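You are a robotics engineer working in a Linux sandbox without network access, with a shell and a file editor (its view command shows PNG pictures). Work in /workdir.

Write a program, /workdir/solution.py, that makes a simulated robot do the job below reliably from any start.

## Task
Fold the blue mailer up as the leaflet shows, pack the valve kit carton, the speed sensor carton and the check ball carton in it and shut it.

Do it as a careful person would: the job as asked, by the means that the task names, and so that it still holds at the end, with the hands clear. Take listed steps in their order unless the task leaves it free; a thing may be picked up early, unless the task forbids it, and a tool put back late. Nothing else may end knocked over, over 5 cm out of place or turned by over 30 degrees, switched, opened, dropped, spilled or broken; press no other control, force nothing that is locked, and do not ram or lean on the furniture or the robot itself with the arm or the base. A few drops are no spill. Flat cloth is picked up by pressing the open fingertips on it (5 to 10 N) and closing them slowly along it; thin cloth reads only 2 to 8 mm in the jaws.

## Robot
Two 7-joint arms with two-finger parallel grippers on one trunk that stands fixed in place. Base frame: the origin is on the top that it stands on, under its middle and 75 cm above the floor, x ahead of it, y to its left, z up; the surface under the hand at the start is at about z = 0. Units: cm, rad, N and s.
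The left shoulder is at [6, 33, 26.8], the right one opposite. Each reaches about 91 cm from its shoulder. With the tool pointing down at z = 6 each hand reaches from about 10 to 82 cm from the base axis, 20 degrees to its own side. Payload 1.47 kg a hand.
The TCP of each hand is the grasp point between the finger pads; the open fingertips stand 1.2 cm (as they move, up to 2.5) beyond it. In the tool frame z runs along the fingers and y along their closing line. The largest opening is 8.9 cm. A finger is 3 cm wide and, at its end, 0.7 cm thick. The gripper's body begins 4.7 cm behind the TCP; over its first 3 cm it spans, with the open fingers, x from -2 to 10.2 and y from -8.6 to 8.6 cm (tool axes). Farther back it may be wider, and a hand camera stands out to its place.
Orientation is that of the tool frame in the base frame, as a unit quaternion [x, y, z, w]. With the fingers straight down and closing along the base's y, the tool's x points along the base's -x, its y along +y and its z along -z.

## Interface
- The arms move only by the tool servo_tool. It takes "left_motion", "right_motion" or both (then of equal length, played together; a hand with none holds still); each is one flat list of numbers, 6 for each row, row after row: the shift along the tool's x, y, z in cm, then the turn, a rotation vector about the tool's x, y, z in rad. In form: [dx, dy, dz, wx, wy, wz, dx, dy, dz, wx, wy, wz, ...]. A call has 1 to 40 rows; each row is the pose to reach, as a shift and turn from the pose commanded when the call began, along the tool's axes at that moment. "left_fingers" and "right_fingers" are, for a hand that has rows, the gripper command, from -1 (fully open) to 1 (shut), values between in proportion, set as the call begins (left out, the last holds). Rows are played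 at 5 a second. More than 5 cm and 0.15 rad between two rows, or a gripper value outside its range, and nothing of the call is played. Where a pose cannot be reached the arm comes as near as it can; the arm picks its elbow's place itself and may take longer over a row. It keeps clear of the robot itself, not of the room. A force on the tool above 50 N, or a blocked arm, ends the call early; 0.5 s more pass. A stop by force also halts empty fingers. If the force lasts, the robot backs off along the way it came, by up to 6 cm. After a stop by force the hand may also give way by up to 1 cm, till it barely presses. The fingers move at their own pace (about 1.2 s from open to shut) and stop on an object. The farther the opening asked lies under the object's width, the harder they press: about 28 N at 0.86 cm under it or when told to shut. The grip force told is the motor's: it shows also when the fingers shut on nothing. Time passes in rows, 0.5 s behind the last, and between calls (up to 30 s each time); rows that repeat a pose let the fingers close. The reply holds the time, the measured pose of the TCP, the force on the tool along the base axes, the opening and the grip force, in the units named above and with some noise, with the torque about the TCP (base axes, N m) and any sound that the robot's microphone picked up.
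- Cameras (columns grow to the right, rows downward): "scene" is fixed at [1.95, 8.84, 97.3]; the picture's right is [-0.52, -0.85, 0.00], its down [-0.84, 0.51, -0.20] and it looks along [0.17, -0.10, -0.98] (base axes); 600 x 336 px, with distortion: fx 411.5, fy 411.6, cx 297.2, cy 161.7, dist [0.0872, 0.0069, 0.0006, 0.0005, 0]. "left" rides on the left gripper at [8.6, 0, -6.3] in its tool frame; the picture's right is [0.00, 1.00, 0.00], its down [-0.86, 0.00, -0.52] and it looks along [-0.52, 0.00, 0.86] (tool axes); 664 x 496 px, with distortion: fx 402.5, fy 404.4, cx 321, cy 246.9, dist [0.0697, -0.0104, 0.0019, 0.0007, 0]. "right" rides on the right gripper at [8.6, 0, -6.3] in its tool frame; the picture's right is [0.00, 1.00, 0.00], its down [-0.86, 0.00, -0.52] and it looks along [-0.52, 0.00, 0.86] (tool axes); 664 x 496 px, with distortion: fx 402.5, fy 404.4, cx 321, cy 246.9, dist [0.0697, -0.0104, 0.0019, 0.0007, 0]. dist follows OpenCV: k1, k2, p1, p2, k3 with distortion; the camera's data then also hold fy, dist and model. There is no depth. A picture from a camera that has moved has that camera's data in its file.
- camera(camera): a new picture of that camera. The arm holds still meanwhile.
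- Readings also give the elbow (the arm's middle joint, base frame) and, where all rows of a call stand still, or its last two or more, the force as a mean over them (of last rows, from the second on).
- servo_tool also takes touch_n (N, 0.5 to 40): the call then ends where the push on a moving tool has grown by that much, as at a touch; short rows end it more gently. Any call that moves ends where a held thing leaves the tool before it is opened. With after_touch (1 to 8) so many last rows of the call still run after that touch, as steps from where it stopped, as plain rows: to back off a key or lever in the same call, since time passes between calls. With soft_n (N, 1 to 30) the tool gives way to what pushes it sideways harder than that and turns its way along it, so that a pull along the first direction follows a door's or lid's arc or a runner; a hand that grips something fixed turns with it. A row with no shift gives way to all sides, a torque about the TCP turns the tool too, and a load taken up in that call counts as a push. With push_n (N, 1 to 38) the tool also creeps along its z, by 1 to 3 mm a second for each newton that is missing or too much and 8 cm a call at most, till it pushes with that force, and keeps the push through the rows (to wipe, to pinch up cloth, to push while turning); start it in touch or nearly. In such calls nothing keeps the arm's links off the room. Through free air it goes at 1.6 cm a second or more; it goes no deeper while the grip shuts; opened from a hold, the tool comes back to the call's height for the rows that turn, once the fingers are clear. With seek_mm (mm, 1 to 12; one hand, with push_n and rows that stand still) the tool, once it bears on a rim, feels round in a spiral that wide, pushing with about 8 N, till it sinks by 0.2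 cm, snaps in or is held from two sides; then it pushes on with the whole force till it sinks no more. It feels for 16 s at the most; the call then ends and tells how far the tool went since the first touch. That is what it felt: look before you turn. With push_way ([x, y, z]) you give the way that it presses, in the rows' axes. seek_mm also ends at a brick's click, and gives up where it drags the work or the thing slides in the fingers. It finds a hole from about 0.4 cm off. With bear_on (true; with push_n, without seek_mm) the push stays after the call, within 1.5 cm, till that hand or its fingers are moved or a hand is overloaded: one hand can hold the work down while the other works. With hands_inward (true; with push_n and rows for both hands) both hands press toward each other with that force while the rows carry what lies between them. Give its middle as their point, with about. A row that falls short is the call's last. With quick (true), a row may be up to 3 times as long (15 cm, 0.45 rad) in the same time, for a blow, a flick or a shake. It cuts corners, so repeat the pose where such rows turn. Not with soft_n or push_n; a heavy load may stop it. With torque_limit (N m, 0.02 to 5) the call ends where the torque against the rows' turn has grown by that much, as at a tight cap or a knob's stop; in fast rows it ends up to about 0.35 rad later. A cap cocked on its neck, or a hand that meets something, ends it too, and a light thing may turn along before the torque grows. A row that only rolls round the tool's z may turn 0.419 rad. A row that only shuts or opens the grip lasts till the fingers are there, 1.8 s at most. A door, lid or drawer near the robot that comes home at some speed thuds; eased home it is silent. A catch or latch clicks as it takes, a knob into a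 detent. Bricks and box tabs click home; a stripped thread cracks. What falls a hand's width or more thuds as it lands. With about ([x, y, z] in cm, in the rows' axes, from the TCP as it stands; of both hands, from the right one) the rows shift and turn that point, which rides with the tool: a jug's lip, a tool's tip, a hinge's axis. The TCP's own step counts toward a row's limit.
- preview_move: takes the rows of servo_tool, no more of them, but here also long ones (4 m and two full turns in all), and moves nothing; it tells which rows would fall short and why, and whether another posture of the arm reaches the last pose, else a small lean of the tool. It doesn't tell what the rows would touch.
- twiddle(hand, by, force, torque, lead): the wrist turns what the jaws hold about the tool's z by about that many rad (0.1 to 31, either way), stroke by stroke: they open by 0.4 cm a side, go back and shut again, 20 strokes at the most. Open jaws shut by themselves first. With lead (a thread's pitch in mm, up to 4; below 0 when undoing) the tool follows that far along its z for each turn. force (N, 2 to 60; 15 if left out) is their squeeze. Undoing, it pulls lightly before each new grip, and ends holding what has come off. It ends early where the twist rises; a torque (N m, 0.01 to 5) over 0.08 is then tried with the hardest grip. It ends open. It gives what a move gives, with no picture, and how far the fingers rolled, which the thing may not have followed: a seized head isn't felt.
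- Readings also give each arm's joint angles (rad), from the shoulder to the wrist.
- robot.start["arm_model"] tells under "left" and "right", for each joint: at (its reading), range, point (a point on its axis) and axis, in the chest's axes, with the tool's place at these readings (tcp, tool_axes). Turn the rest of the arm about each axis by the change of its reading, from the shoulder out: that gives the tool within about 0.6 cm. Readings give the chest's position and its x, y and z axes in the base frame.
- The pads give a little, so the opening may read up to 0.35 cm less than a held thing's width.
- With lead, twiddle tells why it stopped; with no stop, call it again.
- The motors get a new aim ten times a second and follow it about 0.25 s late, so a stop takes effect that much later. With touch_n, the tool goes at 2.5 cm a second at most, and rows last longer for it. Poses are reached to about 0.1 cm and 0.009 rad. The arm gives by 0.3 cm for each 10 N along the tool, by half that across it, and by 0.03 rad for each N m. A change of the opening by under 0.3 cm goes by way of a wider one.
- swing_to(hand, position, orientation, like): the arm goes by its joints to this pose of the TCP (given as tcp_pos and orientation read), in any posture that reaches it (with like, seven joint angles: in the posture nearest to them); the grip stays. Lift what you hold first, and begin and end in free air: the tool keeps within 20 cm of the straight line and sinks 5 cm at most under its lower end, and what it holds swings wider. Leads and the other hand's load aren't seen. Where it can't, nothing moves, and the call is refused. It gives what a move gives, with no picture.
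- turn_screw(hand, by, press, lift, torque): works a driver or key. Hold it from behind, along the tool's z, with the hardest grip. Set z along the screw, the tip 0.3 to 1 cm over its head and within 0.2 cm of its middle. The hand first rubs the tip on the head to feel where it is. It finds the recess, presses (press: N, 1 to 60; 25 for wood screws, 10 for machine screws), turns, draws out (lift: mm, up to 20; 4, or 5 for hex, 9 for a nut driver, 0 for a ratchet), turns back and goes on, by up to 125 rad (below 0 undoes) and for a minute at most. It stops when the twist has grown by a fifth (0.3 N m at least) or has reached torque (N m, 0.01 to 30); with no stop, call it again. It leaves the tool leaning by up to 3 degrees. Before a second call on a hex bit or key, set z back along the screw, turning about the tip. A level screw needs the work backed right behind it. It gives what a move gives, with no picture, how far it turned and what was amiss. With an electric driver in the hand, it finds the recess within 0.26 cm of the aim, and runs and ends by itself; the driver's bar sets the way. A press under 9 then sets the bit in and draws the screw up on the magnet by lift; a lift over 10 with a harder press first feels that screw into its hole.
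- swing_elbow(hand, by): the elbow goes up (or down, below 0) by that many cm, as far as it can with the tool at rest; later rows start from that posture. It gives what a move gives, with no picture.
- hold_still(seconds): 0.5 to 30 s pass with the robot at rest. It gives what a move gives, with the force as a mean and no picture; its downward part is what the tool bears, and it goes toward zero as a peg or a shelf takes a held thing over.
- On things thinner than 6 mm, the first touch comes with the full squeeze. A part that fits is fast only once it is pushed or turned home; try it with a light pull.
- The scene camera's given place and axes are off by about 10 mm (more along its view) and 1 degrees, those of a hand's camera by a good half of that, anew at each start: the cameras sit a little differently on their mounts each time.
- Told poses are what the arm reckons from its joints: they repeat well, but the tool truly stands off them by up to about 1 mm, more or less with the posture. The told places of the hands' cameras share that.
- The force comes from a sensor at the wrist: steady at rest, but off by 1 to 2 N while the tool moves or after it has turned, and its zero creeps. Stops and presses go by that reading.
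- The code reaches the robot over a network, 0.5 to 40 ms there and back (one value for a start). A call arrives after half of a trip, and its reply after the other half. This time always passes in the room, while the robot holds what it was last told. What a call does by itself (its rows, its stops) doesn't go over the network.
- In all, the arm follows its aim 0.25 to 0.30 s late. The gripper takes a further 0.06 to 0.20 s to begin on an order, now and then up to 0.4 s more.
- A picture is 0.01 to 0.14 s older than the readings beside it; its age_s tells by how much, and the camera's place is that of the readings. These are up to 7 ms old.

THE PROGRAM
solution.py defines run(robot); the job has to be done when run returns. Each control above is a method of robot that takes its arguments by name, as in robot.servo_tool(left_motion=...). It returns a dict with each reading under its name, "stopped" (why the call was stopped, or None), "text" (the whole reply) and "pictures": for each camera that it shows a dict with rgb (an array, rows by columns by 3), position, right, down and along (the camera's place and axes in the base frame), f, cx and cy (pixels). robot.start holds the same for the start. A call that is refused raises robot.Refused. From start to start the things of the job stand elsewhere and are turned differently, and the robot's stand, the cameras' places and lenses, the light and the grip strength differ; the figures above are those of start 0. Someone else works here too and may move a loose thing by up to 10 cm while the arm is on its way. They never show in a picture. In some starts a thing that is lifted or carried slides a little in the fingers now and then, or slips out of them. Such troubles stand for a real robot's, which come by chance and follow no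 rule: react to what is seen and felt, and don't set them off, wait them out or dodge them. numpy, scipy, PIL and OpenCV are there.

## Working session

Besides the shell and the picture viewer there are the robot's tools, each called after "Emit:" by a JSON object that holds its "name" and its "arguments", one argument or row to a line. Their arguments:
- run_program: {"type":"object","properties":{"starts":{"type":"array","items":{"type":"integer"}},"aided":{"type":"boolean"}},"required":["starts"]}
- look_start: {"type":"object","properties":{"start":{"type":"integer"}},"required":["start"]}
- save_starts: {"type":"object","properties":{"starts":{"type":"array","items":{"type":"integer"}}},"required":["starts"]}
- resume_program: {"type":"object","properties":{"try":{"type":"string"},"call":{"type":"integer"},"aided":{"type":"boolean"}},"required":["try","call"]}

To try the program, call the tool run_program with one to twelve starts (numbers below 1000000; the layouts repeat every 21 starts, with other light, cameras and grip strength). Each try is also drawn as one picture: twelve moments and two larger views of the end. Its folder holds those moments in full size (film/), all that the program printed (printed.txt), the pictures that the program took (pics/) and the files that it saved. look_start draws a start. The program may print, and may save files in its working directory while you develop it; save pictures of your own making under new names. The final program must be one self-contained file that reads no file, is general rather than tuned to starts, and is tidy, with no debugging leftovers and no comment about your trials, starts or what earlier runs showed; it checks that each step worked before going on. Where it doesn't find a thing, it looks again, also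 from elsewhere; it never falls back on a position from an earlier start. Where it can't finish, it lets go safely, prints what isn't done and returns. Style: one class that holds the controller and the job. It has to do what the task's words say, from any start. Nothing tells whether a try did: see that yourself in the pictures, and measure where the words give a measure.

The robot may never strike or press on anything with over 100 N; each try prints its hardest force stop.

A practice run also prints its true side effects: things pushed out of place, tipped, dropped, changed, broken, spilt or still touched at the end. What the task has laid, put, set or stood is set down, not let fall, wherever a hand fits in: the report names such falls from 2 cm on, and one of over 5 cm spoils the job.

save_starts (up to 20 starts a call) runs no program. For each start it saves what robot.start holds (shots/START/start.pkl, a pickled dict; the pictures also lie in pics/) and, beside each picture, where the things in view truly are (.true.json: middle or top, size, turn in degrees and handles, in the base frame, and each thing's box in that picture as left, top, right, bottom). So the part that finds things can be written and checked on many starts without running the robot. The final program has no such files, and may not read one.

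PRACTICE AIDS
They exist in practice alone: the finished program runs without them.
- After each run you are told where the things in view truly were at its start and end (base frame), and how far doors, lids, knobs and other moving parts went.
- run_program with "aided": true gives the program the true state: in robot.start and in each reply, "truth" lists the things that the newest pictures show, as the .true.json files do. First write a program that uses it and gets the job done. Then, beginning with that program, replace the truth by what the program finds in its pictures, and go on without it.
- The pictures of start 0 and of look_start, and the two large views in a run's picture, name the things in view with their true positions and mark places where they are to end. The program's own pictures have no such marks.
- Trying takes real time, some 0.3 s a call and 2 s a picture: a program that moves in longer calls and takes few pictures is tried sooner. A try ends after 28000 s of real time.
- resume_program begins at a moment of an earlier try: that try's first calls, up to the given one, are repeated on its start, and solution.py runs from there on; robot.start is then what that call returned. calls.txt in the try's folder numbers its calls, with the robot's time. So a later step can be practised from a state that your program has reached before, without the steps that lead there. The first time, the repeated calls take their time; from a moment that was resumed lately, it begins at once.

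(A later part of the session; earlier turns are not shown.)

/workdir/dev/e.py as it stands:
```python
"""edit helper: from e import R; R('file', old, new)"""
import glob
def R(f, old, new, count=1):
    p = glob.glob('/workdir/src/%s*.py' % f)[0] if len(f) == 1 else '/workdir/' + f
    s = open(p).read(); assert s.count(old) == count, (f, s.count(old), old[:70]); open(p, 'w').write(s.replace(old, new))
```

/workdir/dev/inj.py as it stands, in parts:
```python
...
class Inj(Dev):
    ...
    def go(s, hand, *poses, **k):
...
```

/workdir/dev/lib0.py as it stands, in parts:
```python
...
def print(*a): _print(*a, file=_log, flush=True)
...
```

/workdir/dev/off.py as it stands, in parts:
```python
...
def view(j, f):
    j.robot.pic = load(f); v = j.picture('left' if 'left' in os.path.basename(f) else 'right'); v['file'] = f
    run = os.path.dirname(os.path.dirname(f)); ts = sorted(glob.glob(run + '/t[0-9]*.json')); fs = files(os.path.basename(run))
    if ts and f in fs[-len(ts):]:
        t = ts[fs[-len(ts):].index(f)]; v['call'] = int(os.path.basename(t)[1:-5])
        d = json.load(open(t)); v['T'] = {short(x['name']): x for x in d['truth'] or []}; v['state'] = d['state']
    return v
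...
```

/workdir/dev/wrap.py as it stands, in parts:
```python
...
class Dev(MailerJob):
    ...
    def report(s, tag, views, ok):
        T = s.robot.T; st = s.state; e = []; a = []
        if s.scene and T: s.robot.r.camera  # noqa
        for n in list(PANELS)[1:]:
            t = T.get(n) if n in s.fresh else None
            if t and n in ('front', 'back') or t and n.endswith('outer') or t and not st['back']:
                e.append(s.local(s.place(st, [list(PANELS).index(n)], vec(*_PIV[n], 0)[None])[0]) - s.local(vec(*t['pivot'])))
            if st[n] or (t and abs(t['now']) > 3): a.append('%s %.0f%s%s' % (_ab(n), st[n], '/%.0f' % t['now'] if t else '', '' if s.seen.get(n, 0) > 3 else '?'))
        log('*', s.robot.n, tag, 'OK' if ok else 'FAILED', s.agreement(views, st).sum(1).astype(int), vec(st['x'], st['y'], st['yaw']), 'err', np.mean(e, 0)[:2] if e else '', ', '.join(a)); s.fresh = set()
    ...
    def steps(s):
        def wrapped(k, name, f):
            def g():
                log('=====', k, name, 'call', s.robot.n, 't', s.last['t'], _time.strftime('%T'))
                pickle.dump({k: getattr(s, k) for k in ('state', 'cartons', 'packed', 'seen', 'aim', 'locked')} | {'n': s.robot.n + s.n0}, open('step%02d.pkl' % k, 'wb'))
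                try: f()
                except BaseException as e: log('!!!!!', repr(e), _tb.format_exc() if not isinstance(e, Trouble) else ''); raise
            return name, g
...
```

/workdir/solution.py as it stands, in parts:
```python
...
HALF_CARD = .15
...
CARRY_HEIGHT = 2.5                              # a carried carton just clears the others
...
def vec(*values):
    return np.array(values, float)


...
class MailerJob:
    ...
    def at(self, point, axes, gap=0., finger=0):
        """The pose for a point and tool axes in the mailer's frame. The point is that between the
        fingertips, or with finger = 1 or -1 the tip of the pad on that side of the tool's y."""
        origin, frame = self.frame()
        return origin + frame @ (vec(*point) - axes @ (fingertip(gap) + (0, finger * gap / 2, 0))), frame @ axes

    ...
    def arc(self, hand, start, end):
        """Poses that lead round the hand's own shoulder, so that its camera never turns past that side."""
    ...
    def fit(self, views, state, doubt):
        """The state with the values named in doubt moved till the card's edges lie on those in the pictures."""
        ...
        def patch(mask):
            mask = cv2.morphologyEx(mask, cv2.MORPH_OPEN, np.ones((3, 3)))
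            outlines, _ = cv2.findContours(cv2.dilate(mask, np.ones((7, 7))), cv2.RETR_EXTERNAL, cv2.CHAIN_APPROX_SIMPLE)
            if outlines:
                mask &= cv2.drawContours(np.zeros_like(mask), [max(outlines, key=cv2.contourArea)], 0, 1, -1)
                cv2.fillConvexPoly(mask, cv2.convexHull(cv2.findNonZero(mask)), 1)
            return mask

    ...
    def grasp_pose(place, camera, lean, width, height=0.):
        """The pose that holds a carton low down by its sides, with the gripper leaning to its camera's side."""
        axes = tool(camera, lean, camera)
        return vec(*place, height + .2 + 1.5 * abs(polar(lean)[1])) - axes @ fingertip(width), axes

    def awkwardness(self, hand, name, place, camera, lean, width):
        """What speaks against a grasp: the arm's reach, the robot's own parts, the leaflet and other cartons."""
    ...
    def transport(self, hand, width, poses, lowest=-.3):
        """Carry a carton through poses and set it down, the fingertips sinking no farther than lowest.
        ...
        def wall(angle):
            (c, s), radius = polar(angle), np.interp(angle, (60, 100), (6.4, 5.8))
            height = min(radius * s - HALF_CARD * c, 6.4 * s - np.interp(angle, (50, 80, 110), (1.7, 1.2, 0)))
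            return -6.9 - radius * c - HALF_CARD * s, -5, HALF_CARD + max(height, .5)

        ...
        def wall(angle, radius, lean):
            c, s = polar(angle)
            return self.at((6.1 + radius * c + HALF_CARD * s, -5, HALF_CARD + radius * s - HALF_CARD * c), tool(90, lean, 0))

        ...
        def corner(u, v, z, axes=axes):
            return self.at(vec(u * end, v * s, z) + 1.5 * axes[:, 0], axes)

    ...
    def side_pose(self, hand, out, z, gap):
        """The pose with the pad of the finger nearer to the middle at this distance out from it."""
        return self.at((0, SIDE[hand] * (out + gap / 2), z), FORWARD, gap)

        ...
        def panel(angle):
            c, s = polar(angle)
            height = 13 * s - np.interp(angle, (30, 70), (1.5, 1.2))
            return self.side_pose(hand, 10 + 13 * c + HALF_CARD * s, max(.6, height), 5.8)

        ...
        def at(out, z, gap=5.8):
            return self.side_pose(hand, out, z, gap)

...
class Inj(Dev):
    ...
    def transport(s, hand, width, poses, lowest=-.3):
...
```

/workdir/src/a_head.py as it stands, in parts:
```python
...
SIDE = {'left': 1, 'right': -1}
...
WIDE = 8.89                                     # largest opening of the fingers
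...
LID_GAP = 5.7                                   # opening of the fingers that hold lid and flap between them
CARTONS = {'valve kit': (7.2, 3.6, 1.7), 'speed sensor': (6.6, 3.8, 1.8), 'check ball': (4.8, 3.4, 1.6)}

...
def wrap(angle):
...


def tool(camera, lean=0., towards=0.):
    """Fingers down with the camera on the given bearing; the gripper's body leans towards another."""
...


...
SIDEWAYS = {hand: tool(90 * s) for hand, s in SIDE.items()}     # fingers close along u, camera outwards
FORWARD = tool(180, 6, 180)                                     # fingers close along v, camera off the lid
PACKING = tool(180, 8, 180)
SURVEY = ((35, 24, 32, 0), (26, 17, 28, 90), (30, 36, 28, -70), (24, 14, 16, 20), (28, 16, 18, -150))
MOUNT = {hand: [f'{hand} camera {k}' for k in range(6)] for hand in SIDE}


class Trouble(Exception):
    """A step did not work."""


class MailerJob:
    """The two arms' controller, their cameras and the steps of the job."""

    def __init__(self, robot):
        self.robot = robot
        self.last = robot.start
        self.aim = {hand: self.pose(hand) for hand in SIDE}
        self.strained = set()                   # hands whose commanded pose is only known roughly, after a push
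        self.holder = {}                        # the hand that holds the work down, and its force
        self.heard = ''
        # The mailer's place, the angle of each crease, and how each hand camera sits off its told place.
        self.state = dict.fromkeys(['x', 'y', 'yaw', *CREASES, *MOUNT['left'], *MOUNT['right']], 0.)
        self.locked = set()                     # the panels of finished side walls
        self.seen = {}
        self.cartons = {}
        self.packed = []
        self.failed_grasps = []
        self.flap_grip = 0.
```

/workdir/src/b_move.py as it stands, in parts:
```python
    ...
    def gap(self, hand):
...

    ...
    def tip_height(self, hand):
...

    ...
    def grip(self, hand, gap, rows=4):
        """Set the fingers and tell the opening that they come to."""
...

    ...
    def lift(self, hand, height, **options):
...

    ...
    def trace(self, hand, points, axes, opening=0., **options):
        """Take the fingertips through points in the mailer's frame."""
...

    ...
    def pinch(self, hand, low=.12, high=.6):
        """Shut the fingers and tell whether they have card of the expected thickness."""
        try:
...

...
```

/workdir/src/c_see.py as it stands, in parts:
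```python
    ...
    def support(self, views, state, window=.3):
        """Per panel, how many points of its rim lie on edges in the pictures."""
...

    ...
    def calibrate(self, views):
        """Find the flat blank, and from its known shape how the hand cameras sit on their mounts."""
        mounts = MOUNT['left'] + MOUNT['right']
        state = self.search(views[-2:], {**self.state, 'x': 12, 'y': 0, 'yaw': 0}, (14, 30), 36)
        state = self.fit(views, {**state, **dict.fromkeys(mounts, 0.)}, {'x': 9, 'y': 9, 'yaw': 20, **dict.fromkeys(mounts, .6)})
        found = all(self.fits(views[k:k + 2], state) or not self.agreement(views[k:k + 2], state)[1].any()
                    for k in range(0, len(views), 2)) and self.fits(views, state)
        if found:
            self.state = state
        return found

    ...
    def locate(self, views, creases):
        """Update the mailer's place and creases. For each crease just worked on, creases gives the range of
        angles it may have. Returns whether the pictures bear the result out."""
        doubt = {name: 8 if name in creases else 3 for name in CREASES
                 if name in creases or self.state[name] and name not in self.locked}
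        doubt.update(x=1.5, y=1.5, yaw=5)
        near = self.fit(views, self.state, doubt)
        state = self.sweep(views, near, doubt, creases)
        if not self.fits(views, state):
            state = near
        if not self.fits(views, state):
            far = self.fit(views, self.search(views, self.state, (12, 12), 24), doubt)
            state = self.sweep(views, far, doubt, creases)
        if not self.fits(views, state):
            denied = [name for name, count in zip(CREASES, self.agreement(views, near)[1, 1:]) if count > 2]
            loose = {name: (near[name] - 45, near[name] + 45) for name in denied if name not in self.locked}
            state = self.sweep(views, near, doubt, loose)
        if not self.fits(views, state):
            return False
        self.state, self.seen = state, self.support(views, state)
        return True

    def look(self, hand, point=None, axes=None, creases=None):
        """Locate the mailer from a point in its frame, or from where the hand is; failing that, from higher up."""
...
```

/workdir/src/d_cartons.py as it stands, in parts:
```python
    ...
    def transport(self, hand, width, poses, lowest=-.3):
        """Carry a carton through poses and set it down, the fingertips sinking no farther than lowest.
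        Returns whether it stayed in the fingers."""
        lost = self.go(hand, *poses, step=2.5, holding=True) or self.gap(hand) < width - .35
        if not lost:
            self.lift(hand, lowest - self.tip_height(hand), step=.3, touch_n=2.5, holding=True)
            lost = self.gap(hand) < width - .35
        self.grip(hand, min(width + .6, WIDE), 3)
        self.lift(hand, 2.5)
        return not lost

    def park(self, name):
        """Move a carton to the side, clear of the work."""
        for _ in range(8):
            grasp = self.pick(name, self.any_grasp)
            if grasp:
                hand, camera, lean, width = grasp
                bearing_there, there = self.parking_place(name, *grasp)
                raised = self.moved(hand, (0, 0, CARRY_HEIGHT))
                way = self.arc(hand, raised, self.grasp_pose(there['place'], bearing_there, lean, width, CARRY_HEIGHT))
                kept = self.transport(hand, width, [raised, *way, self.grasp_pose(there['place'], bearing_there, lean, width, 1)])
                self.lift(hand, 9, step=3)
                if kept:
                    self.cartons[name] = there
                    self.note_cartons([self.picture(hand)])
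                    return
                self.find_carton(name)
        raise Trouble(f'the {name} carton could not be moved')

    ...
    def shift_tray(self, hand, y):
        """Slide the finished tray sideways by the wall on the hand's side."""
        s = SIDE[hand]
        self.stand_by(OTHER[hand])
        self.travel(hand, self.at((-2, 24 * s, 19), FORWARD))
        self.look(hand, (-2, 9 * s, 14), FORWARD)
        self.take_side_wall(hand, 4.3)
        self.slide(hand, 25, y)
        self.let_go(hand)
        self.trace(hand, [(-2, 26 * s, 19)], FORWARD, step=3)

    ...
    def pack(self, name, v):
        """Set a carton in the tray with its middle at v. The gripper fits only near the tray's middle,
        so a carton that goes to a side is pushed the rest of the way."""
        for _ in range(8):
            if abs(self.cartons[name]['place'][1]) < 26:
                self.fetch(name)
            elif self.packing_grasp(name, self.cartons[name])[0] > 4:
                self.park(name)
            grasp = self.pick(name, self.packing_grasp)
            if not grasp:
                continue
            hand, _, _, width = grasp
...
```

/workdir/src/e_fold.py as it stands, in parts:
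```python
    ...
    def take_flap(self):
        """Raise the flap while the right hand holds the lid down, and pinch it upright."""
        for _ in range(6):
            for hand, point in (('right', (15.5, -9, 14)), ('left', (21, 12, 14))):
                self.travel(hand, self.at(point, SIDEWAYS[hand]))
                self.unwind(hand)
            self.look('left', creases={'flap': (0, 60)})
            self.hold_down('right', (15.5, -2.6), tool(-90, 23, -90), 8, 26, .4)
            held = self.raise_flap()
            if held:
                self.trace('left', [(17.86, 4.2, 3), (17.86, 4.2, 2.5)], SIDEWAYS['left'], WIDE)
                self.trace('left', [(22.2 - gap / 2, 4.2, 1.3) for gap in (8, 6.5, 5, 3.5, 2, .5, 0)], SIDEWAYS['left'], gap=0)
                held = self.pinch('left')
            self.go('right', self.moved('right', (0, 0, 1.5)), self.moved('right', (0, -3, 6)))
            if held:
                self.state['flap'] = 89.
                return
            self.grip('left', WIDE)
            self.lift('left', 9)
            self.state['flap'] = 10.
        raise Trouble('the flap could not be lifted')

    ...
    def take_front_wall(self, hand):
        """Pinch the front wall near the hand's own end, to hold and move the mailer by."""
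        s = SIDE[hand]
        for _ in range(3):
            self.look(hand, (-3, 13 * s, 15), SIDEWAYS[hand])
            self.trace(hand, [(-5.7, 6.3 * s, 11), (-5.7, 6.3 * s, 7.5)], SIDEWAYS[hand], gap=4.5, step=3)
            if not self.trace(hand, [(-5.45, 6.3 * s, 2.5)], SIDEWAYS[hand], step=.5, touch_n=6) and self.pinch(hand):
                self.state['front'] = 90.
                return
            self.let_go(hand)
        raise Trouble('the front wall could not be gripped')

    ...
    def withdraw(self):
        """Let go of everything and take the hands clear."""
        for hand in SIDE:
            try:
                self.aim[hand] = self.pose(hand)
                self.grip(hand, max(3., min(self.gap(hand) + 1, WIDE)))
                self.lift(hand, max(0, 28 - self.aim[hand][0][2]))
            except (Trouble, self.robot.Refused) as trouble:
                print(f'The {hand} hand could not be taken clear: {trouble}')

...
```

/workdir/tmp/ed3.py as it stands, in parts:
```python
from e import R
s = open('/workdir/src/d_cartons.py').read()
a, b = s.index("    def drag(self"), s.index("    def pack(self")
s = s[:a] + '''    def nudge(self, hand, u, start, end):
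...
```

```bash
cd /workdir && mkdir -p bak/087 && cp src/*.py bak/087/ && cat > tmp/ed43.py <<'E'
from e import R
import re
R('a', '''class Trouble(Exception):
    """A step did not work."""


class MailerJob:
    """The two arms' controller, their cameras and the steps of the job."""
''', '''class MailerJob:
    """The two arms' controller, their cameras and the steps of the job. A step that fails raises RuntimeError."""
''')
R('a', "        self.seen = {}\n", "")
R('c', "        self.state, self.seen = state, self.support(views, state)\n", "        self.state = state\n")
R('a', '''PACKING = tool(180, 8, 180)
SURVEY = (''', '''PACKING = tool(180, 8, 180)                                     # the same, leaning clear of the upright lid
# The left hand's x, y, z and camera bearing for looking the table over; the right hand mirrors them.
SURVEY = (''')
R('a', '''MOUNT = {hand: [f'{hand} camera {k}' for k in range(6)] for hand in SIDE}
''', '''MOUNT = {hand: [f'{hand} camera {k}' for k in range(6)] for hand in SIDE}     # a camera's shift and turn
''')
R('a', '''        self.cartons = {}
        self.packed = []
        self.failed_grasps = []
        self.flap_grip = 0.
''', '''        self.cartons = {}                       # per name: place, bearing and size as it lies
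        self.packed = []
        self.failed_grasps = []
        self.flap_grip = 0.                     # the v at which the left hand pinches the flap
''')
R('a', "        self.heard = ''\n", "        self.heard = ''                         # the sounds since this was last cleared\n")
R('e', "held = self.pinch('left')", "held = self.pinch('left', high=.9)")
R('e', '''gap=4.5, step=3)
            if not self.trace(hand, [(-5.45, 6.3 * s, 2.5)], SIDEWAYS[hand], step=.5, touch_n=6) and self.pinch(hand):
''', '''gap=opening, step=3)
            if self.trace(hand, [(-5.45, 6.3 * s, 2.5)], SIDEWAYS[hand], step=.5, touch_n=6):
                self.lift(hand, .4)
            if self.tip_height(hand) < 4.5 and self.pinch(hand):
''')
R('e', '''        s = SIDE[hand]
        for _ in range(3):
            self.look(hand, (-3, 13 * s, 15), SIDEWAYS[hand])
''', '''        s, opening = SIDE[hand], 3.5 if self.packed else 4.5
        for _ in range(3):
            self.look(hand, (-3, 13 * s, 15), SIDEWAYS[hand])
''')
R('d', '''        Returns whether it stayed in the fingers."""
        lost = self.go(hand, *poses, step=2.5, holding=True) or self.gap(hand) < width - .35
        if not lost:
            self.lift(hand, lowest - self.tip_height(hand), step=.3, touch_n=2.5, holding=True)
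            lost = self.gap(hand) < width - .35
        self.grip(hand, min(width + .6, WIDE), 3)
        self.lift(hand, 2.5)
        return not lost
''', '''        If the way is blocked, it is set down there. Returns whether it arrived."""
        try:
            arrived = not self.go(hand, *poses, step=2.5, holding=True)
        except RuntimeError:
            arrived = False
        if self.gap(hand) > width - .35:
            self.lift(hand, lowest - self.tip_height(hand), step=.3, touch_n=2.5, holding=True)
        arrived = arrived and self.gap(hand) > width - .35
        self.grip(hand, min(width + .6, WIDE), 3)
        self.lift(hand, 2.5)
        return arrived
''')
R('d', '''        """Move a carton to the side, clear of the work."""
        for _ in range(8):''', '''        """Move a carton to the side, clear of the work."""
        for _ in range(GRASPS):''')
R('d', '''pushed the rest of the way."""
        for _ in range(8):''', '''pushed the rest of the way."""
        for _ in range(GRASPS):''')
R('a', '''CARTONS = {''', '''GRASPS = 15                                     # how often the hands go for a carton before they give up
CARTONS = {''')
R('e', '''            except (Trouble, self.robot.Refused) as trouble:
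                print(f'Stopped''', '''            except Exception as trouble:
                print(f'Stopped''')
for f in ('a_head', 'b_move', 'c_see', 'd_cartons', 'e_fold'):
    p = f'/workdir/src/{f}.py'; t = open(p).read(); open(p, 'w').write(re.sub(r'\bTrouble\b', 'RuntimeError', t))
p = '/workdir/dev/wrap.py'; t = open(p).read()
t = t.replace('isinstance(e, Trouble)', 'type(e) is RuntimeError').replace("s.seen.get(n, 0) > 3", "seen.get(n, 0) > 3").replace("T = s.robot.T; st = s.state; e = []; a = []", "T = s.robot.T; st = s.state; e = []; a = []; seen = s.support(views, st)").replace("'packed', 'seen', 'aim'", "'packed', 'aim'")
open(p, 'w').write(t)
E
PYTHONPATH=dev python3 tmp/ed43.py; dev/b; awk 'length>120 {print FILENAME":"FNR": "length}' src/*.py | wc -l;  awk 'length>120 {print FILENAME":"FNR": "$0}' src/*.py
```

```text
22
src/a_head.py:67:     wing = [(11.85, 8.2), (12.15, 9.3), (12.9, 10.75), (14, 11.9), (15, 12.7), (16.35, 13.6), (19.55, 13.6), (21.5, 8.2)]
src/b_move.py:139:             self.go(hand, (vec(*point[:2], height), axes), (vec(32, SIDE[hand] * max(16, SIDE[hand] * point[1]), height), axes),
src/c_see.py:82:             cell = np.clip(np.round((eyes[:, None, :2] + share[..., None] * rays[..., :2]) * 10 + 300), 0, 599).astype(int)
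src/c_see.py:139:                 votes = self.votes(view, state, centre + (points[some] - centre) @ twisted + shifts, out[some] @ twisted, .9)
src/c_see.py:157:         normal *= np.sign((normal * across).sum(1, keepdims=True)) / (np.linalg.norm(normal, axis=1, keepdims=True) + 1e-9)
src/c_see.py:160:         distance, nearest = cKDTree(np.c_[view['edge'], spread * view['edge out']]).query(np.c_[pixels, spread * normal])
src/c_see.py:194:         state = self.fit(views, {**state, **dict.fromkeys(mounts, 0.)}, {'x': 9, 'y': 9, 'yaw': 20, **dict.fromkeys(mounts, .6)})
src/c_see.py:246:         """Where a picture is yellow, pale and red, as the cartons are, and how bright: all against the table's brown."""
src/c_see.py:263:             outlines, _ = cv2.findContours(cv2.dilate(mask, np.ones((7, 7))), cv2.RETR_EXTERNAL, cv2.CHAIN_APPROX_SIMPLE)
src/c_see.py:271:         return grid[{'valve kit': yellow, 'speed sensor': patch(pale & ~yellow & ~red), 'check ball': red}[name] > 0, :2]
src/d_cartons.py:29:         parts = np.array([(0, spread + .6, 1, 1.6), (0, -spread - .6, 1, 1.6), (0, spread + 1.2, -5, 3.4), (0, -spread - 1.2, -5, 3.4),
src/d_cartons.py:53:             cost = self.awkwardness(hand, name, carton['place'], camera, lean, width) + abs(lean) / 20 + 1.5 * (quarter % 2)
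src/d_cartons.py:62:         for x, y, bearing_there in itertools.product(np.arange(27, 35, 1.5), np.arange(32, 38.1, 1.5), range(0, 360, 30)):
src/d_cartons.py:108:         if np.linalg.norm(carton['place'] - before['place']) > 1.5 or abs(twist) > 12 or any(carton['size'] != before['size']):
src/d_cartons.py:144:                 kept = self.transport(hand, width, [raised, *way, self.grasp_pose(there['place'], bearing_there, lean, width, 1)])
src/e_fold.py:118:                 self.trace('left', [(22.2 - gap / 2, 4.2, 1.3) for gap in (8, 6.5, 5, 3.5, 2, .5, 0)], SIDEWAYS['left'], gap=0)
src/e_fold.py:198:             return self.at((6.1 + radius * c + HALF_CARD * s, -5, HALF_CARD + radius * s - HALF_CARD * c), tool(90, lean, 0))
src/e_fold.py:207:             self.go('left', *itertools.starmap(wall, ((132, 5.8, 5), (130, 15, 10), (115, 16, 15), (100, 17, 15), (80, 18, 15))),
src/e_fold.py:245:             return corner(5.4 - radius * n + HALF_CARD * c + .7 * np.clip(2 * c, -1, 1), 9 + radius * c + HALF_CARD * n, height)
src/e_fold.py:306:         self.go(hand, self.side_pose(hand, out + .2, z, 5.8), *map(panel, np.arange(rest + 3, 90, 5)), panel(90), step=1)
src/e_fold.py:472:         return self.at((crease - radius * s + HALF_CARD * c, 0, 6.45 + radius * c + HALF_CARD * s), tool(90, lean, 180), gap, 1)
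src/e_fold.py:496:         return any(self.lift('left', -1.5, step=.2, touch_n=force) and self.tip_height('left') < 7.1 for force in (8, 25))
```

```bash
cd /workdir && cat > tmp/ed44.py <<'E'
from e import R
R('a', "(15, 12.7), (16.35, 13.6), (19.55, 13.6), (21.5, 8.2)]", "(15, 12.7),\n            (16.35, 13.6), (19.55, 13.6), (21.5, 8.2)]")
R('b', """            height = max(point[2], 30)
            self.go(hand, (vec(*point[:2], height), axes), (vec(32, SIDE[hand] * max(16, SIDE[hand] * point[1]), height), axes),
                    step=3, gap=0)
""", """            y, height = SIDE[hand] * max(16, SIDE[hand] * point[1]), max(point[2], 30)
            self.go(hand, (vec(*point[:2], height), axes), (vec(32, y, height), axes), step=3, gap=0)
""")
R('c', """            cell = np.clip(np.round((eyes[:, None, :2] + share[..., None] * rays[..., :2]) * 10 + 300), 0, 599).astype(int)
""", """            crossing = eyes[:, None, :2] + share[..., None] * rays[..., :2]
            cell = np.clip(np.round(crossing * 10 + 300), 0, 599).astype(int)
""")
R('c', """                votes = self.votes(view, state, centre + (points[some] - centre) @ twisted + shifts, out[some] @ twisted, .9)
""", """                shifted = centre + (points[some] - centre) @ twisted + shifts
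                votes = self.votes(view, state, shifted, out[some] @ twisted, .9)
""")
R('c', """        normal *= np.sign((normal * across).sum(1, keepdims=True)) / (np.linalg.norm(normal, axis=1, keepdims=True) + 1e-9)
""", """        normal /= np.linalg.norm(normal, axis=1, keepdims=True) + 1e-9
        normal *= np.sign((normal * across).sum(1, keepdims=True))
""")
R('c', """        distance, nearest = cKDTree(np.c_[view['edge'], spread * view['edge out']]).query(np.c_[pixels, spread * normal])
""", """        edges = cKDTree(np.c_[view['edge'], spread * view['edge out']])
        distance, nearest = edges.query(np.c_[pixels, spread * normal])
""")
R('c', """        state = self.fit(views, {**state, **dict.fromkeys(mounts, 0.)}, {'x': 9, 'y': 9, 'yaw': 20, **dict.fromkeys(mounts, .6)})
""", """        doubt = {'x': 9, 'y': 9, 'yaw': 20, **dict.fromkeys(mounts, .6)}
        state = self.fit(views, {**state, **dict.fromkeys(mounts, 0.)}, doubt)
""")
R('c', "Where a picture is yellow, pale and red, as the cartons are, and how bright: all against the table's brown.", "Where a picture has the cartons' yellow, pale and red, and how bright it is, against the table's brown.")
R('c', """            outlines, _ = cv2.findContours(cv2.dilate(mask, np.ones((7, 7))), cv2.RETR_EXTERNAL, cv2.CHAIN_APPROX_SIMPLE)
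""", """            joined = cv2.dilate(mask, np.ones((7, 7)))
            outlines, _ = cv2.findContours(joined, cv2.RETR_EXTERNAL, cv2.CHAIN_APPROX_SIMPLE)
""")
R('c', """        return grid[{'valve kit': yellow, 'speed sensor': patch(pale & ~yellow & ~red), 'check ball': red}[name] > 0, :2]
""", """        patches = {'valve kit': yellow, 'speed sensor': patch(pale & ~yellow & ~red), 'check ball': red}
        return grid[patches[name] > 0, :2]
""")
R('d', """        parts = np.array([(0, spread + .6, 1, 1.6), (0, -spread - .6, 1, 1.6), (0, spread + 1.2, -5, 3.4), (0, -spread - 1.2, -5, 3.4),
                          (7.5, 0, -7, 3.3), (0, 0, -14, 5.5), (0, 0, -22, 5.5), (0, 0, -30, 6)])
""", """        # Balls round the fingers, knuckles, camera and wrist: x, y and z in the tool frame, and radius.
        parts = np.array([(0, spread + .6, 1, 1.6), (0, -spread - .6, 1, 1.6),
                          (0, spread + 1.2, -5, 3.4), (0, -spread - 1.2, -5, 3.4),
                          (7.5, 0, -7, 3.3), (0, 0, -14, 5.5), (0, 0, -22, 5.5), (0, 0, -30, 6)])
""")
R('d', """            cost = self.awkwardness(hand, name, carton['place'], camera, lean, width) + abs(lean) / 20 + 1.5 * (quarter % 2)
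            options.append((cost, hand, camera, lean, width))
""", """            cost = self.awkwardness(hand, name, carton['place'], camera, lean, width)
            options.append((cost + abs(lean) / 20 + 1.5 * (quarter % 2), hand, camera, lean, width))
""")
R('d', """        for x, y, bearing_there in itertools.product(np.arange(27, 35, 1.5), np.arange(32, 38.1, 1.5), range(0, 360, 30)):
""", """        places = itertools.product(np.arange(27, 35, 1.5), np.arange(32, 38.1, 1.5))
        for (x, y), bearing_there in itertools.product(places, range(0, 360, 30)):
""")
R('d', """        if np.linalg.norm(carton['place'] - before['place']) > 1.5 or abs(twist) > 12 or any(carton['size'] != before['size']):
""", """        shift = np.linalg.norm(carton['place'] - before['place'])
        if shift > 1.5 or abs(twist) > 12 or any(carton['size'] != before['size']):
""")
R('d', """                way = self.arc(hand, raised, self.grasp_pose(there['place'], bearing_there, lean, width, CARRY_HEIGHT))
                kept = self.transport(hand, width, [raised, *way, self.grasp_pose(there['place'], bearing_there, lean, width, 1)])
                self.lift(hand, 9, step=3)
                if kept:
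""", """                above, low = (self.grasp_pose(there['place'], bearing_there, lean, width, z) for z in (CARRY_HEIGHT, 1))
                arrived = self.transport(hand, width, [raised, *self.arc(hand, raised, above), low])
                self.lift(hand, 9, step=3)
                if arrived:
""")
R('e', """                self.trace('left', [(22.2 - gap / 2, 4.2, 1.3) for gap in (8, 6.5, 5, 3.5, 2, .5, 0)], SIDEWAYS['left'], gap=0)
""", """                closing = [(22.2 - gap / 2, 4.2, 1.3) for gap in (8, 6.5, 5, 3.5, 2, .5, 0)]
                self.trace('left', closing, SIDEWAYS['left'], gap=0)
""")
R('e', """            return self.at((6.1 + radius * c + HALF_CARD * s, -5, HALF_CARD + radius * s - HALF_CARD * c), tool(90, lean, 0))
""", """            point = 6.1 + radius * c + HALF_CARD * s, -5, HALF_CARD + radius * s - HALF_CARD * c
            return self.at(point, tool(90, lean, 0))
""")
R('e', """            self.go('left', *itertools.starmap(wall, ((132, 5.8, 5), (130, 15, 10), (115, 16, 15), (100, 17, 15), (80, 18, 15))),
                    self.at(""", """            self.go('left', wall(132, 5.8, 5), wall(130, 15, 10), wall(115, 16, 15), wall(100, 17, 15),
                    wall(80, 18, 15), self.at(""")
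R('e', """            self.go('left', *itertools.starmap(wall, (
                (54, 20.5, 10), (68, 19, 15), (85, 18, 15), (100, 17, 15), (115, 16, 10),
                (130, 15, 5), (130, 10, 5), (130, 5.8, 5), (137, 5.8, 0))))
""", """            self.go('left', wall(54, 20.5, 10), wall(68, 19, 15), wall(85, 18, 15), wall(100, 17, 15),
                    wall(115, 16, 10), wall(130, 15, 5), wall(130, 10, 5), wall(130, 5.8, 5), wall(137, 5.8, 0))
""")
R('e', """            return corner(5.4 - radius * n + HALF_CARD * c + .7 * np.clip(2 * c, -1, 1), 9 + radius * c + HALF_CARD * n, height)
""", """            u = 5.4 - radius * n + HALF_CARD * c + .7 * np.clip(2 * c, -1, 1)
            return corner(u, 9 + radius * c + HALF_CARD * n, height)
""")
R('e', """        self.go(hand, self.side_pose(hand, out + .2, z, 5.8), *map(panel, np.arange(rest + 3, 90, 5)), panel(90), step=1)
""", """        angles = *np.arange(rest + 3, 90, 5), 90
        self.go(hand, self.side_pose(hand, out + .2, z, 5.8), *map(panel, angles), step=1)
""")
R('e', """        return self.at((crease - radius * s + HALF_CARD * c, 0, 6.45 + radius * c + HALF_CARD * s), tool(90, lean, 180), gap, 1)
""", """        point = crease - radius * s + HALF_CARD * c, 0, 6.45 + radius * c + HALF_CARD * s
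        return self.at(point, tool(90, lean, 180), gap, 1)
""")
R('e', """        return any(self.lift('left', -1.5, step=.2, touch_n=force) and self.tip_height('left') < 7.1 for force in (8, 25))
""", """        for force in (8, 25):
            if self.lift('left', -1.5, step=.2, touch_n=force) and self.tip_height('left') < 7.1:
                return True
        return False
""")
E
PYTHONPATH=dev python3 tmp/ed44.py; dev/b; awk 'length>120 {print FILENAME":"FNR": "$0}' src/*.py; wc solution.py; grep -n "open(\|truth\|pickle\|print" solution.py
python3 - <<'E'
import ast,re
t=open('/workdir/solution.py').read(); tr=ast.parse(t)
names=[n.name for n in ast.walk(tr) if isinstance(n,ast.FunctionDef)]
for n in set(names):
    if len(re.findall(r'\b'+n+r'\b',t))<2: print('unused',n)
for n in tr.body:
    if isinstance(n,ast.Assign):
        for x in ast.walk(n.targets[0]):
            if isinstance(x,ast.Name) and len(re.findall(r'\b'+x.id+r'\b',t))<2: print('unused',x.id)
import builtins,symtable
g={s.get_name() for s in symtable.symtable(t,'s','exec').get_symbols() if s.is_assigned() or s.is_imported() or s.is_namespace()}
def walk(st):
    for s in st.get_symbols():
        if s.is_global() and s.get_name() not in g and not hasattr(builtins,s.get_name()): print('undefined',st.get_name(),s.get_name())
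        if st.get_type()=='function' and s.is_local() and not s.is_referenced() and not s.is_parameter() and s.get_name()!='_' and not any(s.get_name() in [f for f in c.get_frees()] for c in st.get_children() if c.get_type()=='function'): print('unreferenced',st.get_name(),s.get_name())
    for c in st.get_children(): walk(c)
walk(symtable.symtable(t,'s','exec'))
E
```

```text
 1495  9747 80957 solution.py
648:                if name == 'speed sensor':      # glare washes the print out: then only the place tells what it is
983:            print(f'The blank was not slid all the way: {trouble}')
1481:                print(f'The {hand} hand could not be taken clear: {trouble}')
1489:                print(f'Stopped: {trouble}. Not done: {", ".join(name for name, _ in steps[k:])}.')
unused __init__
unreferenced motion start
unreferenced motion axes
unreferenced arc fold
unreferenced picture smooth
unreferenced agreement panel
unreferenced agreement votes
unreferenced fit shift
unreferenced spot_cartons place
unreferenced find_carton x
unreferenced find_carton y
unreferenced find_carton z
unreferenced find_carton camera
unreferenced park camera
unreferenced survey x
unreferenced survey y
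unreferenced survey z
unreferenced survey camera
unreferenced lay_out_blank x
unreferenced lay_out_blank z
unreferenced lay_out_blank camera
unreferenced tuck_flap angle
unreferenced run name
```

```bash
cd /workdir && dev/b && mkdir -p bak/088 && cp src/*.py solution.py bak/088/
```

```text
(no output)
```

Emit:
{"name": "run_program", "arguments": {
  "starts": [99,100,101,102,103,104,105,106,107,108,109,110]
}}

```text
start 99: the program ran to its end; ended at 798 s after 372 calls; force stops 0; side effects: none; picture: runs/088_start99/film.png
truly, at the start (base frame, cm): blue mailer middle [6.6, 15.3, 0.2], turned -90.0 degrees; valve kit carton middle [18.7, 43.6, 0.9], turned 101.0 degrees; blue mailer inside top [7.0, 15.3, 0.3], turned -90.0 degrees; speed sensor carton middle [18.8, -8.7, 0.9], turned -86.0 degrees; check ball carton middle [0.1, -13.3, 0.8], turned -142.0 degrees; leaflet middle [50.5, 18.1, 13.3], turned -86.0 degrees; blue mailer tuck flap middle [31.6, 15.5, 0.2], turned to 0.0 degrees (shut 90.0, open 0.0); blue mailer right lid wing middle [23.6, 4.9, 0.2], turned to 0.0 degrees (shut 90.0, open 0.0); blue mailer lid middle [23.5, 15.4, 0.2], turned to 0.0 degrees (shut 90.0, open 0.0); blue mailer left lid wing middle [23.5, 25.9, 0.2], turned to 0.0 degrees (shut 90.0, open 0.0); blue mailer right back ear middle [15.1, 4.0, 0.2], turned to -0.0 degrees (shut 90.0, open 0.0); blue mailer back wall middle [15.2, 15.3, 0.2], turned to -0.0 degrees (shut 90.0, open 0.0); blue mailer left back ear middle [14.9, 26.7, 0.2], turned to -0.0 degrees (shut 90.0, open 0.0)
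truly, at the end (base frame, cm): blue mailer left wall top middle [24.9, 8.5, 6.5], turned to 81.1 degrees (shut 90.0, open 0.0); blue mailer left lid wing middle [25.0, 7.5, 3.9], turned to 93.7 degrees (shut 90.0, open 0.0); blue mailer lid middle [24.9, -0.5, 6.2], turned to 91.8 degrees (shut 90.0, open 0.0); blue mailer left inner wall middle [24.9, 8.1, 3.5], turned to 98.2 degrees (shut 90.0, open 0.0); blue mailer left outer wall middle [24.9, 8.8, 3.3], turned to 89.6 degrees (shut 90.0, open 0.0); blue mailer right wall top middle [24.8, -9.6, 6.5], turned to 80.7 degrees (shut 90.0, open 0.0); blue mailer front wall middle [19.4, -0.5, 3.3], turned to 89.7 degrees (shut 90.0, open 0.0); blue mailer tuck flap middle [19.7, -0.5, 3.2], turned to 87.7 degrees (shut 90.0, open 0.0); blue mailer right outer wall middle [24.8, -9.9, 3.3], turned to 89.6 degrees (shut 90.0, open 0.0); blue mailer right lid wing middle [25.0, -8.5, 3.9], turned to 96.4 degrees (shut 90.0, open 0.0); blue mailer right inner wall middle [24.8, -9.2, 3.5], turned to 98.5 degrees (shut 90.0, open 0.0); blue mailer back wall middle [30.2, -0.5, 3.3], turned to 90.7 degrees (shut 90.0, open 0.0); leaflet middle [50.5, 18.1, 13.3], turned -86.0 degrees
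truly, parts that move: blue mailer tuck flap turns from 90 (shut) to 0 (open) degrees: 0 at the start, 0 to 110.4 on the way, 87.7 at the end; blue mailer right lid wing turns from 90 (shut) to 0 (open) degrees: 0 at the start, 0 to 172 on the way, 96.4 at the end; blue mailer lid turns from 90 (shut) to 0 (open) degrees: 0 at the start, -0.7 to 91.8 on the way, 91.8 at the end; blue mailer left lid wing turns from 90 (shut) to 0 (open) degrees: 0 at the start, 0 to 172 on the way, 93.7 at the end; blue mailer right back ear turns from 90 (shut) to 0 (open) degrees: -0 at the start, -28.3 to 148 on the way, 89.5 at the end; blue mailer back wall turns from 90 (shut) to 0 (open) degrees: -0 at the start, -0 to 148 on the way, 90.7 at the end; blue mailer left back ear turns from 90 (shut) to 0 (open) degrees: -0 at the start, -28.3 to 144.3 on the way, 89.5 at the end; blue mailer left outer wall turns from 90 (shut) to 0 (open) degrees: 0 at the start, 0 to 90.3 on the way, 89.6 at the end

start 100: the program ran to its end; ended at 723 s after 343 calls; force stops 0; side effects: none; picture: runs/088_start100/film.png
truly, at the start (base frame, cm): blue mailer middle [14.8, 8.8, 0.2], turned -89.0 degrees; valve kit carton middle [27.3, 35.5, 0.9], turned -65.0 degrees; blue mailer inside top [15.2, 8.8, 0.3], turned -89.0 degrees; speed sensor carton middle [24.7, -26.9, 0.9], turned 114.0 degrees; check ball carton middle [26.3, -39.0, 0.8], turned 81.0 degrees; leaflet middle [52.4, 11.2, 13.3], turned -92.0 degrees; blue mailer left lid wing middle [31.5, 19.8, 0.2], turned to 0.0 degrees (shut 90.0, open 0.0); blue mailer tuck flap middle [39.8, 9.4, 0.2], turned to 0.0 degrees (shut 90.0, open 0.0); blue mailer lid middle [31.8, 9.2, 0.2], turned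 to 0.0 degrees (shut 90.0, open 0.0); blue mailer left back ear middle [22.9, 20.4, 0.2], turned to -0.0 degrees (shut 90.0, open 0.0); blue mailer right lid wing middle [32.0, -1.3, 0.2], turned to 0.0 degrees (shut 90.0, open 0.0); blue mailer back wall middle [23.4, 9.0, 0.2], turned to -0.0 degrees (shut 90.0, open 0.0); blue mailer right back ear middle [23.5, -2.4, 0.2], turned to -0.0 degrees (shut 90.0, open 0.0); blue mailer right inner wall middle [15.3, -10.6, 0.2], turned to -0.0 degrees (shut 90.0, open 0.0); blue mailer right wall top middle [15.2, -7.2, 0.2], turned to -0.0 degrees (shut 90.0, open 0.0); blue mailer left outer wall middle [14.5, 21.3, 0.2], turned to 0.0 degrees (shut 90.0, open 0.0)
truly, at the end (base frame, cm): blue mailer left wall top middle [25.8, 8.2, 6.5], turned to 80.9 degrees (shut 90.0, open 0.0); blue mailer left lid wing middle [25.8, 7.2, 3.9], turned to 94.0 degrees (shut 90.0, open 0.0); blue mailer lid middle [25.3, -0.8, 6.2], turned to 91.3 degrees (shut 90.0, open 0.0); blue mailer left inner wall middle [25.8, 7.8, 3.5], turned to 98.4 degrees (shut 90.0, open 0.0); blue mailer left outer wall middle [25.8, 8.5, 3.3], turned to 89.6 degrees (shut 90.0, open 0.0); blue mailer right wall top middle [24.7, -9.8, 6.5], turned to 80.9 degrees (shut 90.0, open 0.0); blue mailer front wall middle [19.8, -0.5, 3.3], turned to 89.1 degrees (shut 90.0, open 0.0); blue mailer tuck flap middle [20.1, -0.5, 3.2], turned to 88.3 degrees (shut 90.0, open 0.0); blue mailer right outer wall middle [24.7, -10.2, 3.3], turned to 89.6 degrees (shut 90.0, open 0.0); blue mailer right lid wing middle [24.9, -8.7, 3.9], turned to 97.2 degrees (shut 90.0, open 0.0); blue mailer right inner wall middle [24.8, -9.5, 3.5], turned to 98.3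 degrees (shut 90.0, open 0.0); blue mailer right front ear middle [21.7, -9.7, 3.2], turned to 89.5 degrees (shut 90.0, open 0.0); blue mailer back wall middle [30.6, -1.1, 3.3], turned to 91.2 degrees (shut 90.0, open 0.0); leaflet middle [52.4, 11.2, 13.3], turned -92.0 degrees
truly, parts that move: blue mailer left lid wing turns from 90 (shut) to 0 (open) degrees: 0 at the start, 0 to 172 on the way, 94 at the end; blue mailer tuck flap turns from 90 (shut) to 0 (open) degrees: 0 at the start, 0 to 113.2 on the way, 88.3 at the end; blue mailer lid turns from 90 (shut) to 0 (open) degrees: 0 at the start, -0.9 to 91.3 on the way, 91.3 at the end; blue mailer left back ear turns from 90 (shut) to 0 (open) degrees: -0 at the start, -28.5 to 146.9 on the way, 89.5 at the end; blue mailer right lid wing turns from 90 (shut) to 0 (open) degrees: 0 at the start, 0 to 172 on the way, 97.2 at the end; blue mailer back wall turns from 90 (shut) to 0 (open) degrees: -0 at the start, -0 to 148 on the way, 91.2 at the end; blue mailer right back ear turns from 90 (shut) to 0 (open) degrees: -0 at the start, -28.5 to 146.5 on the way, 89.5 at the end; blue mailer right inner wall turns from 90 (shut) to 0 (open) degrees: -0 at the start, -0 to 110.1 on the way, 98.3 at the end

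start 101: the program ran to its end; ended at 780 s after 375 calls; force stops 0; side effects: none; picture: runs/088_start101/film.png
truly, at the start (base frame, cm): blue mailer middle [9.8, 15.1, 0.2], turned -91.0 degrees; valve kit carton middle [23.8, 34.3, 0.9], turned 75.0 degrees; blue mailer inside top [10.2, 15.1, 0.3], turned -91.0 degrees; speed sensor carton middle [31.3, -5.6, 0.9], turned -39.0 degrees; check ball carton middle [7.4, -19.0, 0.8], turned -4.0 degrees; leaflet middle [50.4, 18.6, 13.3], turned -90.0 degrees; blue mailer tuck flap middle [34.7, 14.7, 0.2], turned to 0.0 degrees (shut 90.0, open 0.0); blue mailer right lid wing middle [26.6, 4.3, 0.2], turned to 0.0 degrees (shut 90.0, open 0.0); blue mailer lid middle [26.7, 14.8, 0.2], turned to 0.0 degrees (shut 90.0, open 0.0); blue mailer left lid wing middle [26.9, 25.3, 0.2], turned to 0.0 degrees (shut 90.0, open 0.0); blue mailer right back ear middle [18.0, 3.6, 0.2], turned to -0.0 degrees (shut 90.0, open 0.0); blue mailer back wall middle [18.4, 14.9, 0.2], turned to -0.0 degrees (shut 90.0, open 0.0); blue mailer left back ear middle [18.4, 26.3, 0.2], turned to -0.0 degrees (shut 90.0, open 0.0)
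truly, at the end (base frame, cm): blue mailer left wall top middle [25.6, 8.4, 6.5], turned to 81.3 degrees (shut 90.0, open 0.0); blue mailer left lid wing middle [25.7, 7.4, 3.9], turned to 93.9 degrees (shut 90.0, open 0.0); blue mailer lid middle [25.3, -0.6, 6.2], turned to 91.3 degrees (shut 90.0, open 0.0); blue mailer left inner wall middle [25.6, 8.0, 3.5], turned to 98.0 degrees (shut 90.0, open 0.0); blue mailer left front ear middle [22.5, 8.5, 3.2], turned to 89.5 degrees (shut 90.0, open 0.0); blue mailer left outer wall middle [25.6, 8.7, 3.3], turned to 89.6 degrees (shut 90.0, open 0.0); blue mailer right wall top middle [25.0, -9.7, 6.5], turned to 81.1 degrees (shut 90.0, open 0.0); blue mailer front wall middle [19.9, -0.5, 3.3], turned to 89.1 degrees (shut 90.0, open 0.0); blue mailer tuck flap middle [20.2, -0.5, 3.2], turned to 88.3 degrees (shut 90.0, open 0.0); blue mailer right outer wall middle [25.0, -10.0, 3.3], turned to 89.6 degrees (shut 90.0, open 0.0); blue mailer right lid wing middle [25.2, -8.6, 3.9], turned to 96.3 degrees (shut 90.0, open 0.0); blue mailer right inner wall middle [25.0, -9.3, 3.5], turned to 98.2 degrees (shut 90.0, open 0.0); blue mailer right front ear middle [22.0, -9.6, 3.2], turned to 89.5 degrees (shut 90.0, open 0.0); blue mailer back wall middle [30.6, -0.8, 3.3], turned to 91.2 degrees (shut 90.0, open 0.0); leaflet middle [50.4, 18.6, 13.3], turned -90.0 degrees
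truly, parts that move: blue mailer tuck flap turns from 90 (shut) to 0 (open) degrees: 0 at the start, -0.1 to 113.4 on the way, 88.3 at the end; blue mailer right lid wing turns from 90 (shut) to 0 (open) degrees: 0 at the start, 0 to 172 on the way, 96.3 at the end; blue mailer lid turns from 90 (shut) to 0 (open) degrees: 0 at the start, -1.2 to 91.3 on the way, 91.3 at the end; blue mailer left lid wing turns from 90 (shut) to 0 (open) degrees: 0 at the start, 0 to 172 on the way, 93.9 at the end; blue mailer right back ear turns from 90 (shut) to 0 (open) degrees: -0 at the start, -30.6 to 148.1 on the way, 89.5 at the end; blue mailer back wall turns from 90 (shut) to 0 (open) degrees: -0 at the start, -0 to 148.5 on the way, 91.2 at the end; blue mailer left back ear turns from 90 (shut) to 0 (open) degrees: -0 at the start, -30.6 to 146.9 on the way, 89.5 at the end; blue mailer left outer wall turns from 90 (shut) to 0 (open) degrees: 0 at the start, 0 to 90.3 on the way, 89.6 at the end

start 102: the program ran to its end; ended at 762 s after 356 calls; force stops 0; side effects: none; picture: runs/088_start102/film.png
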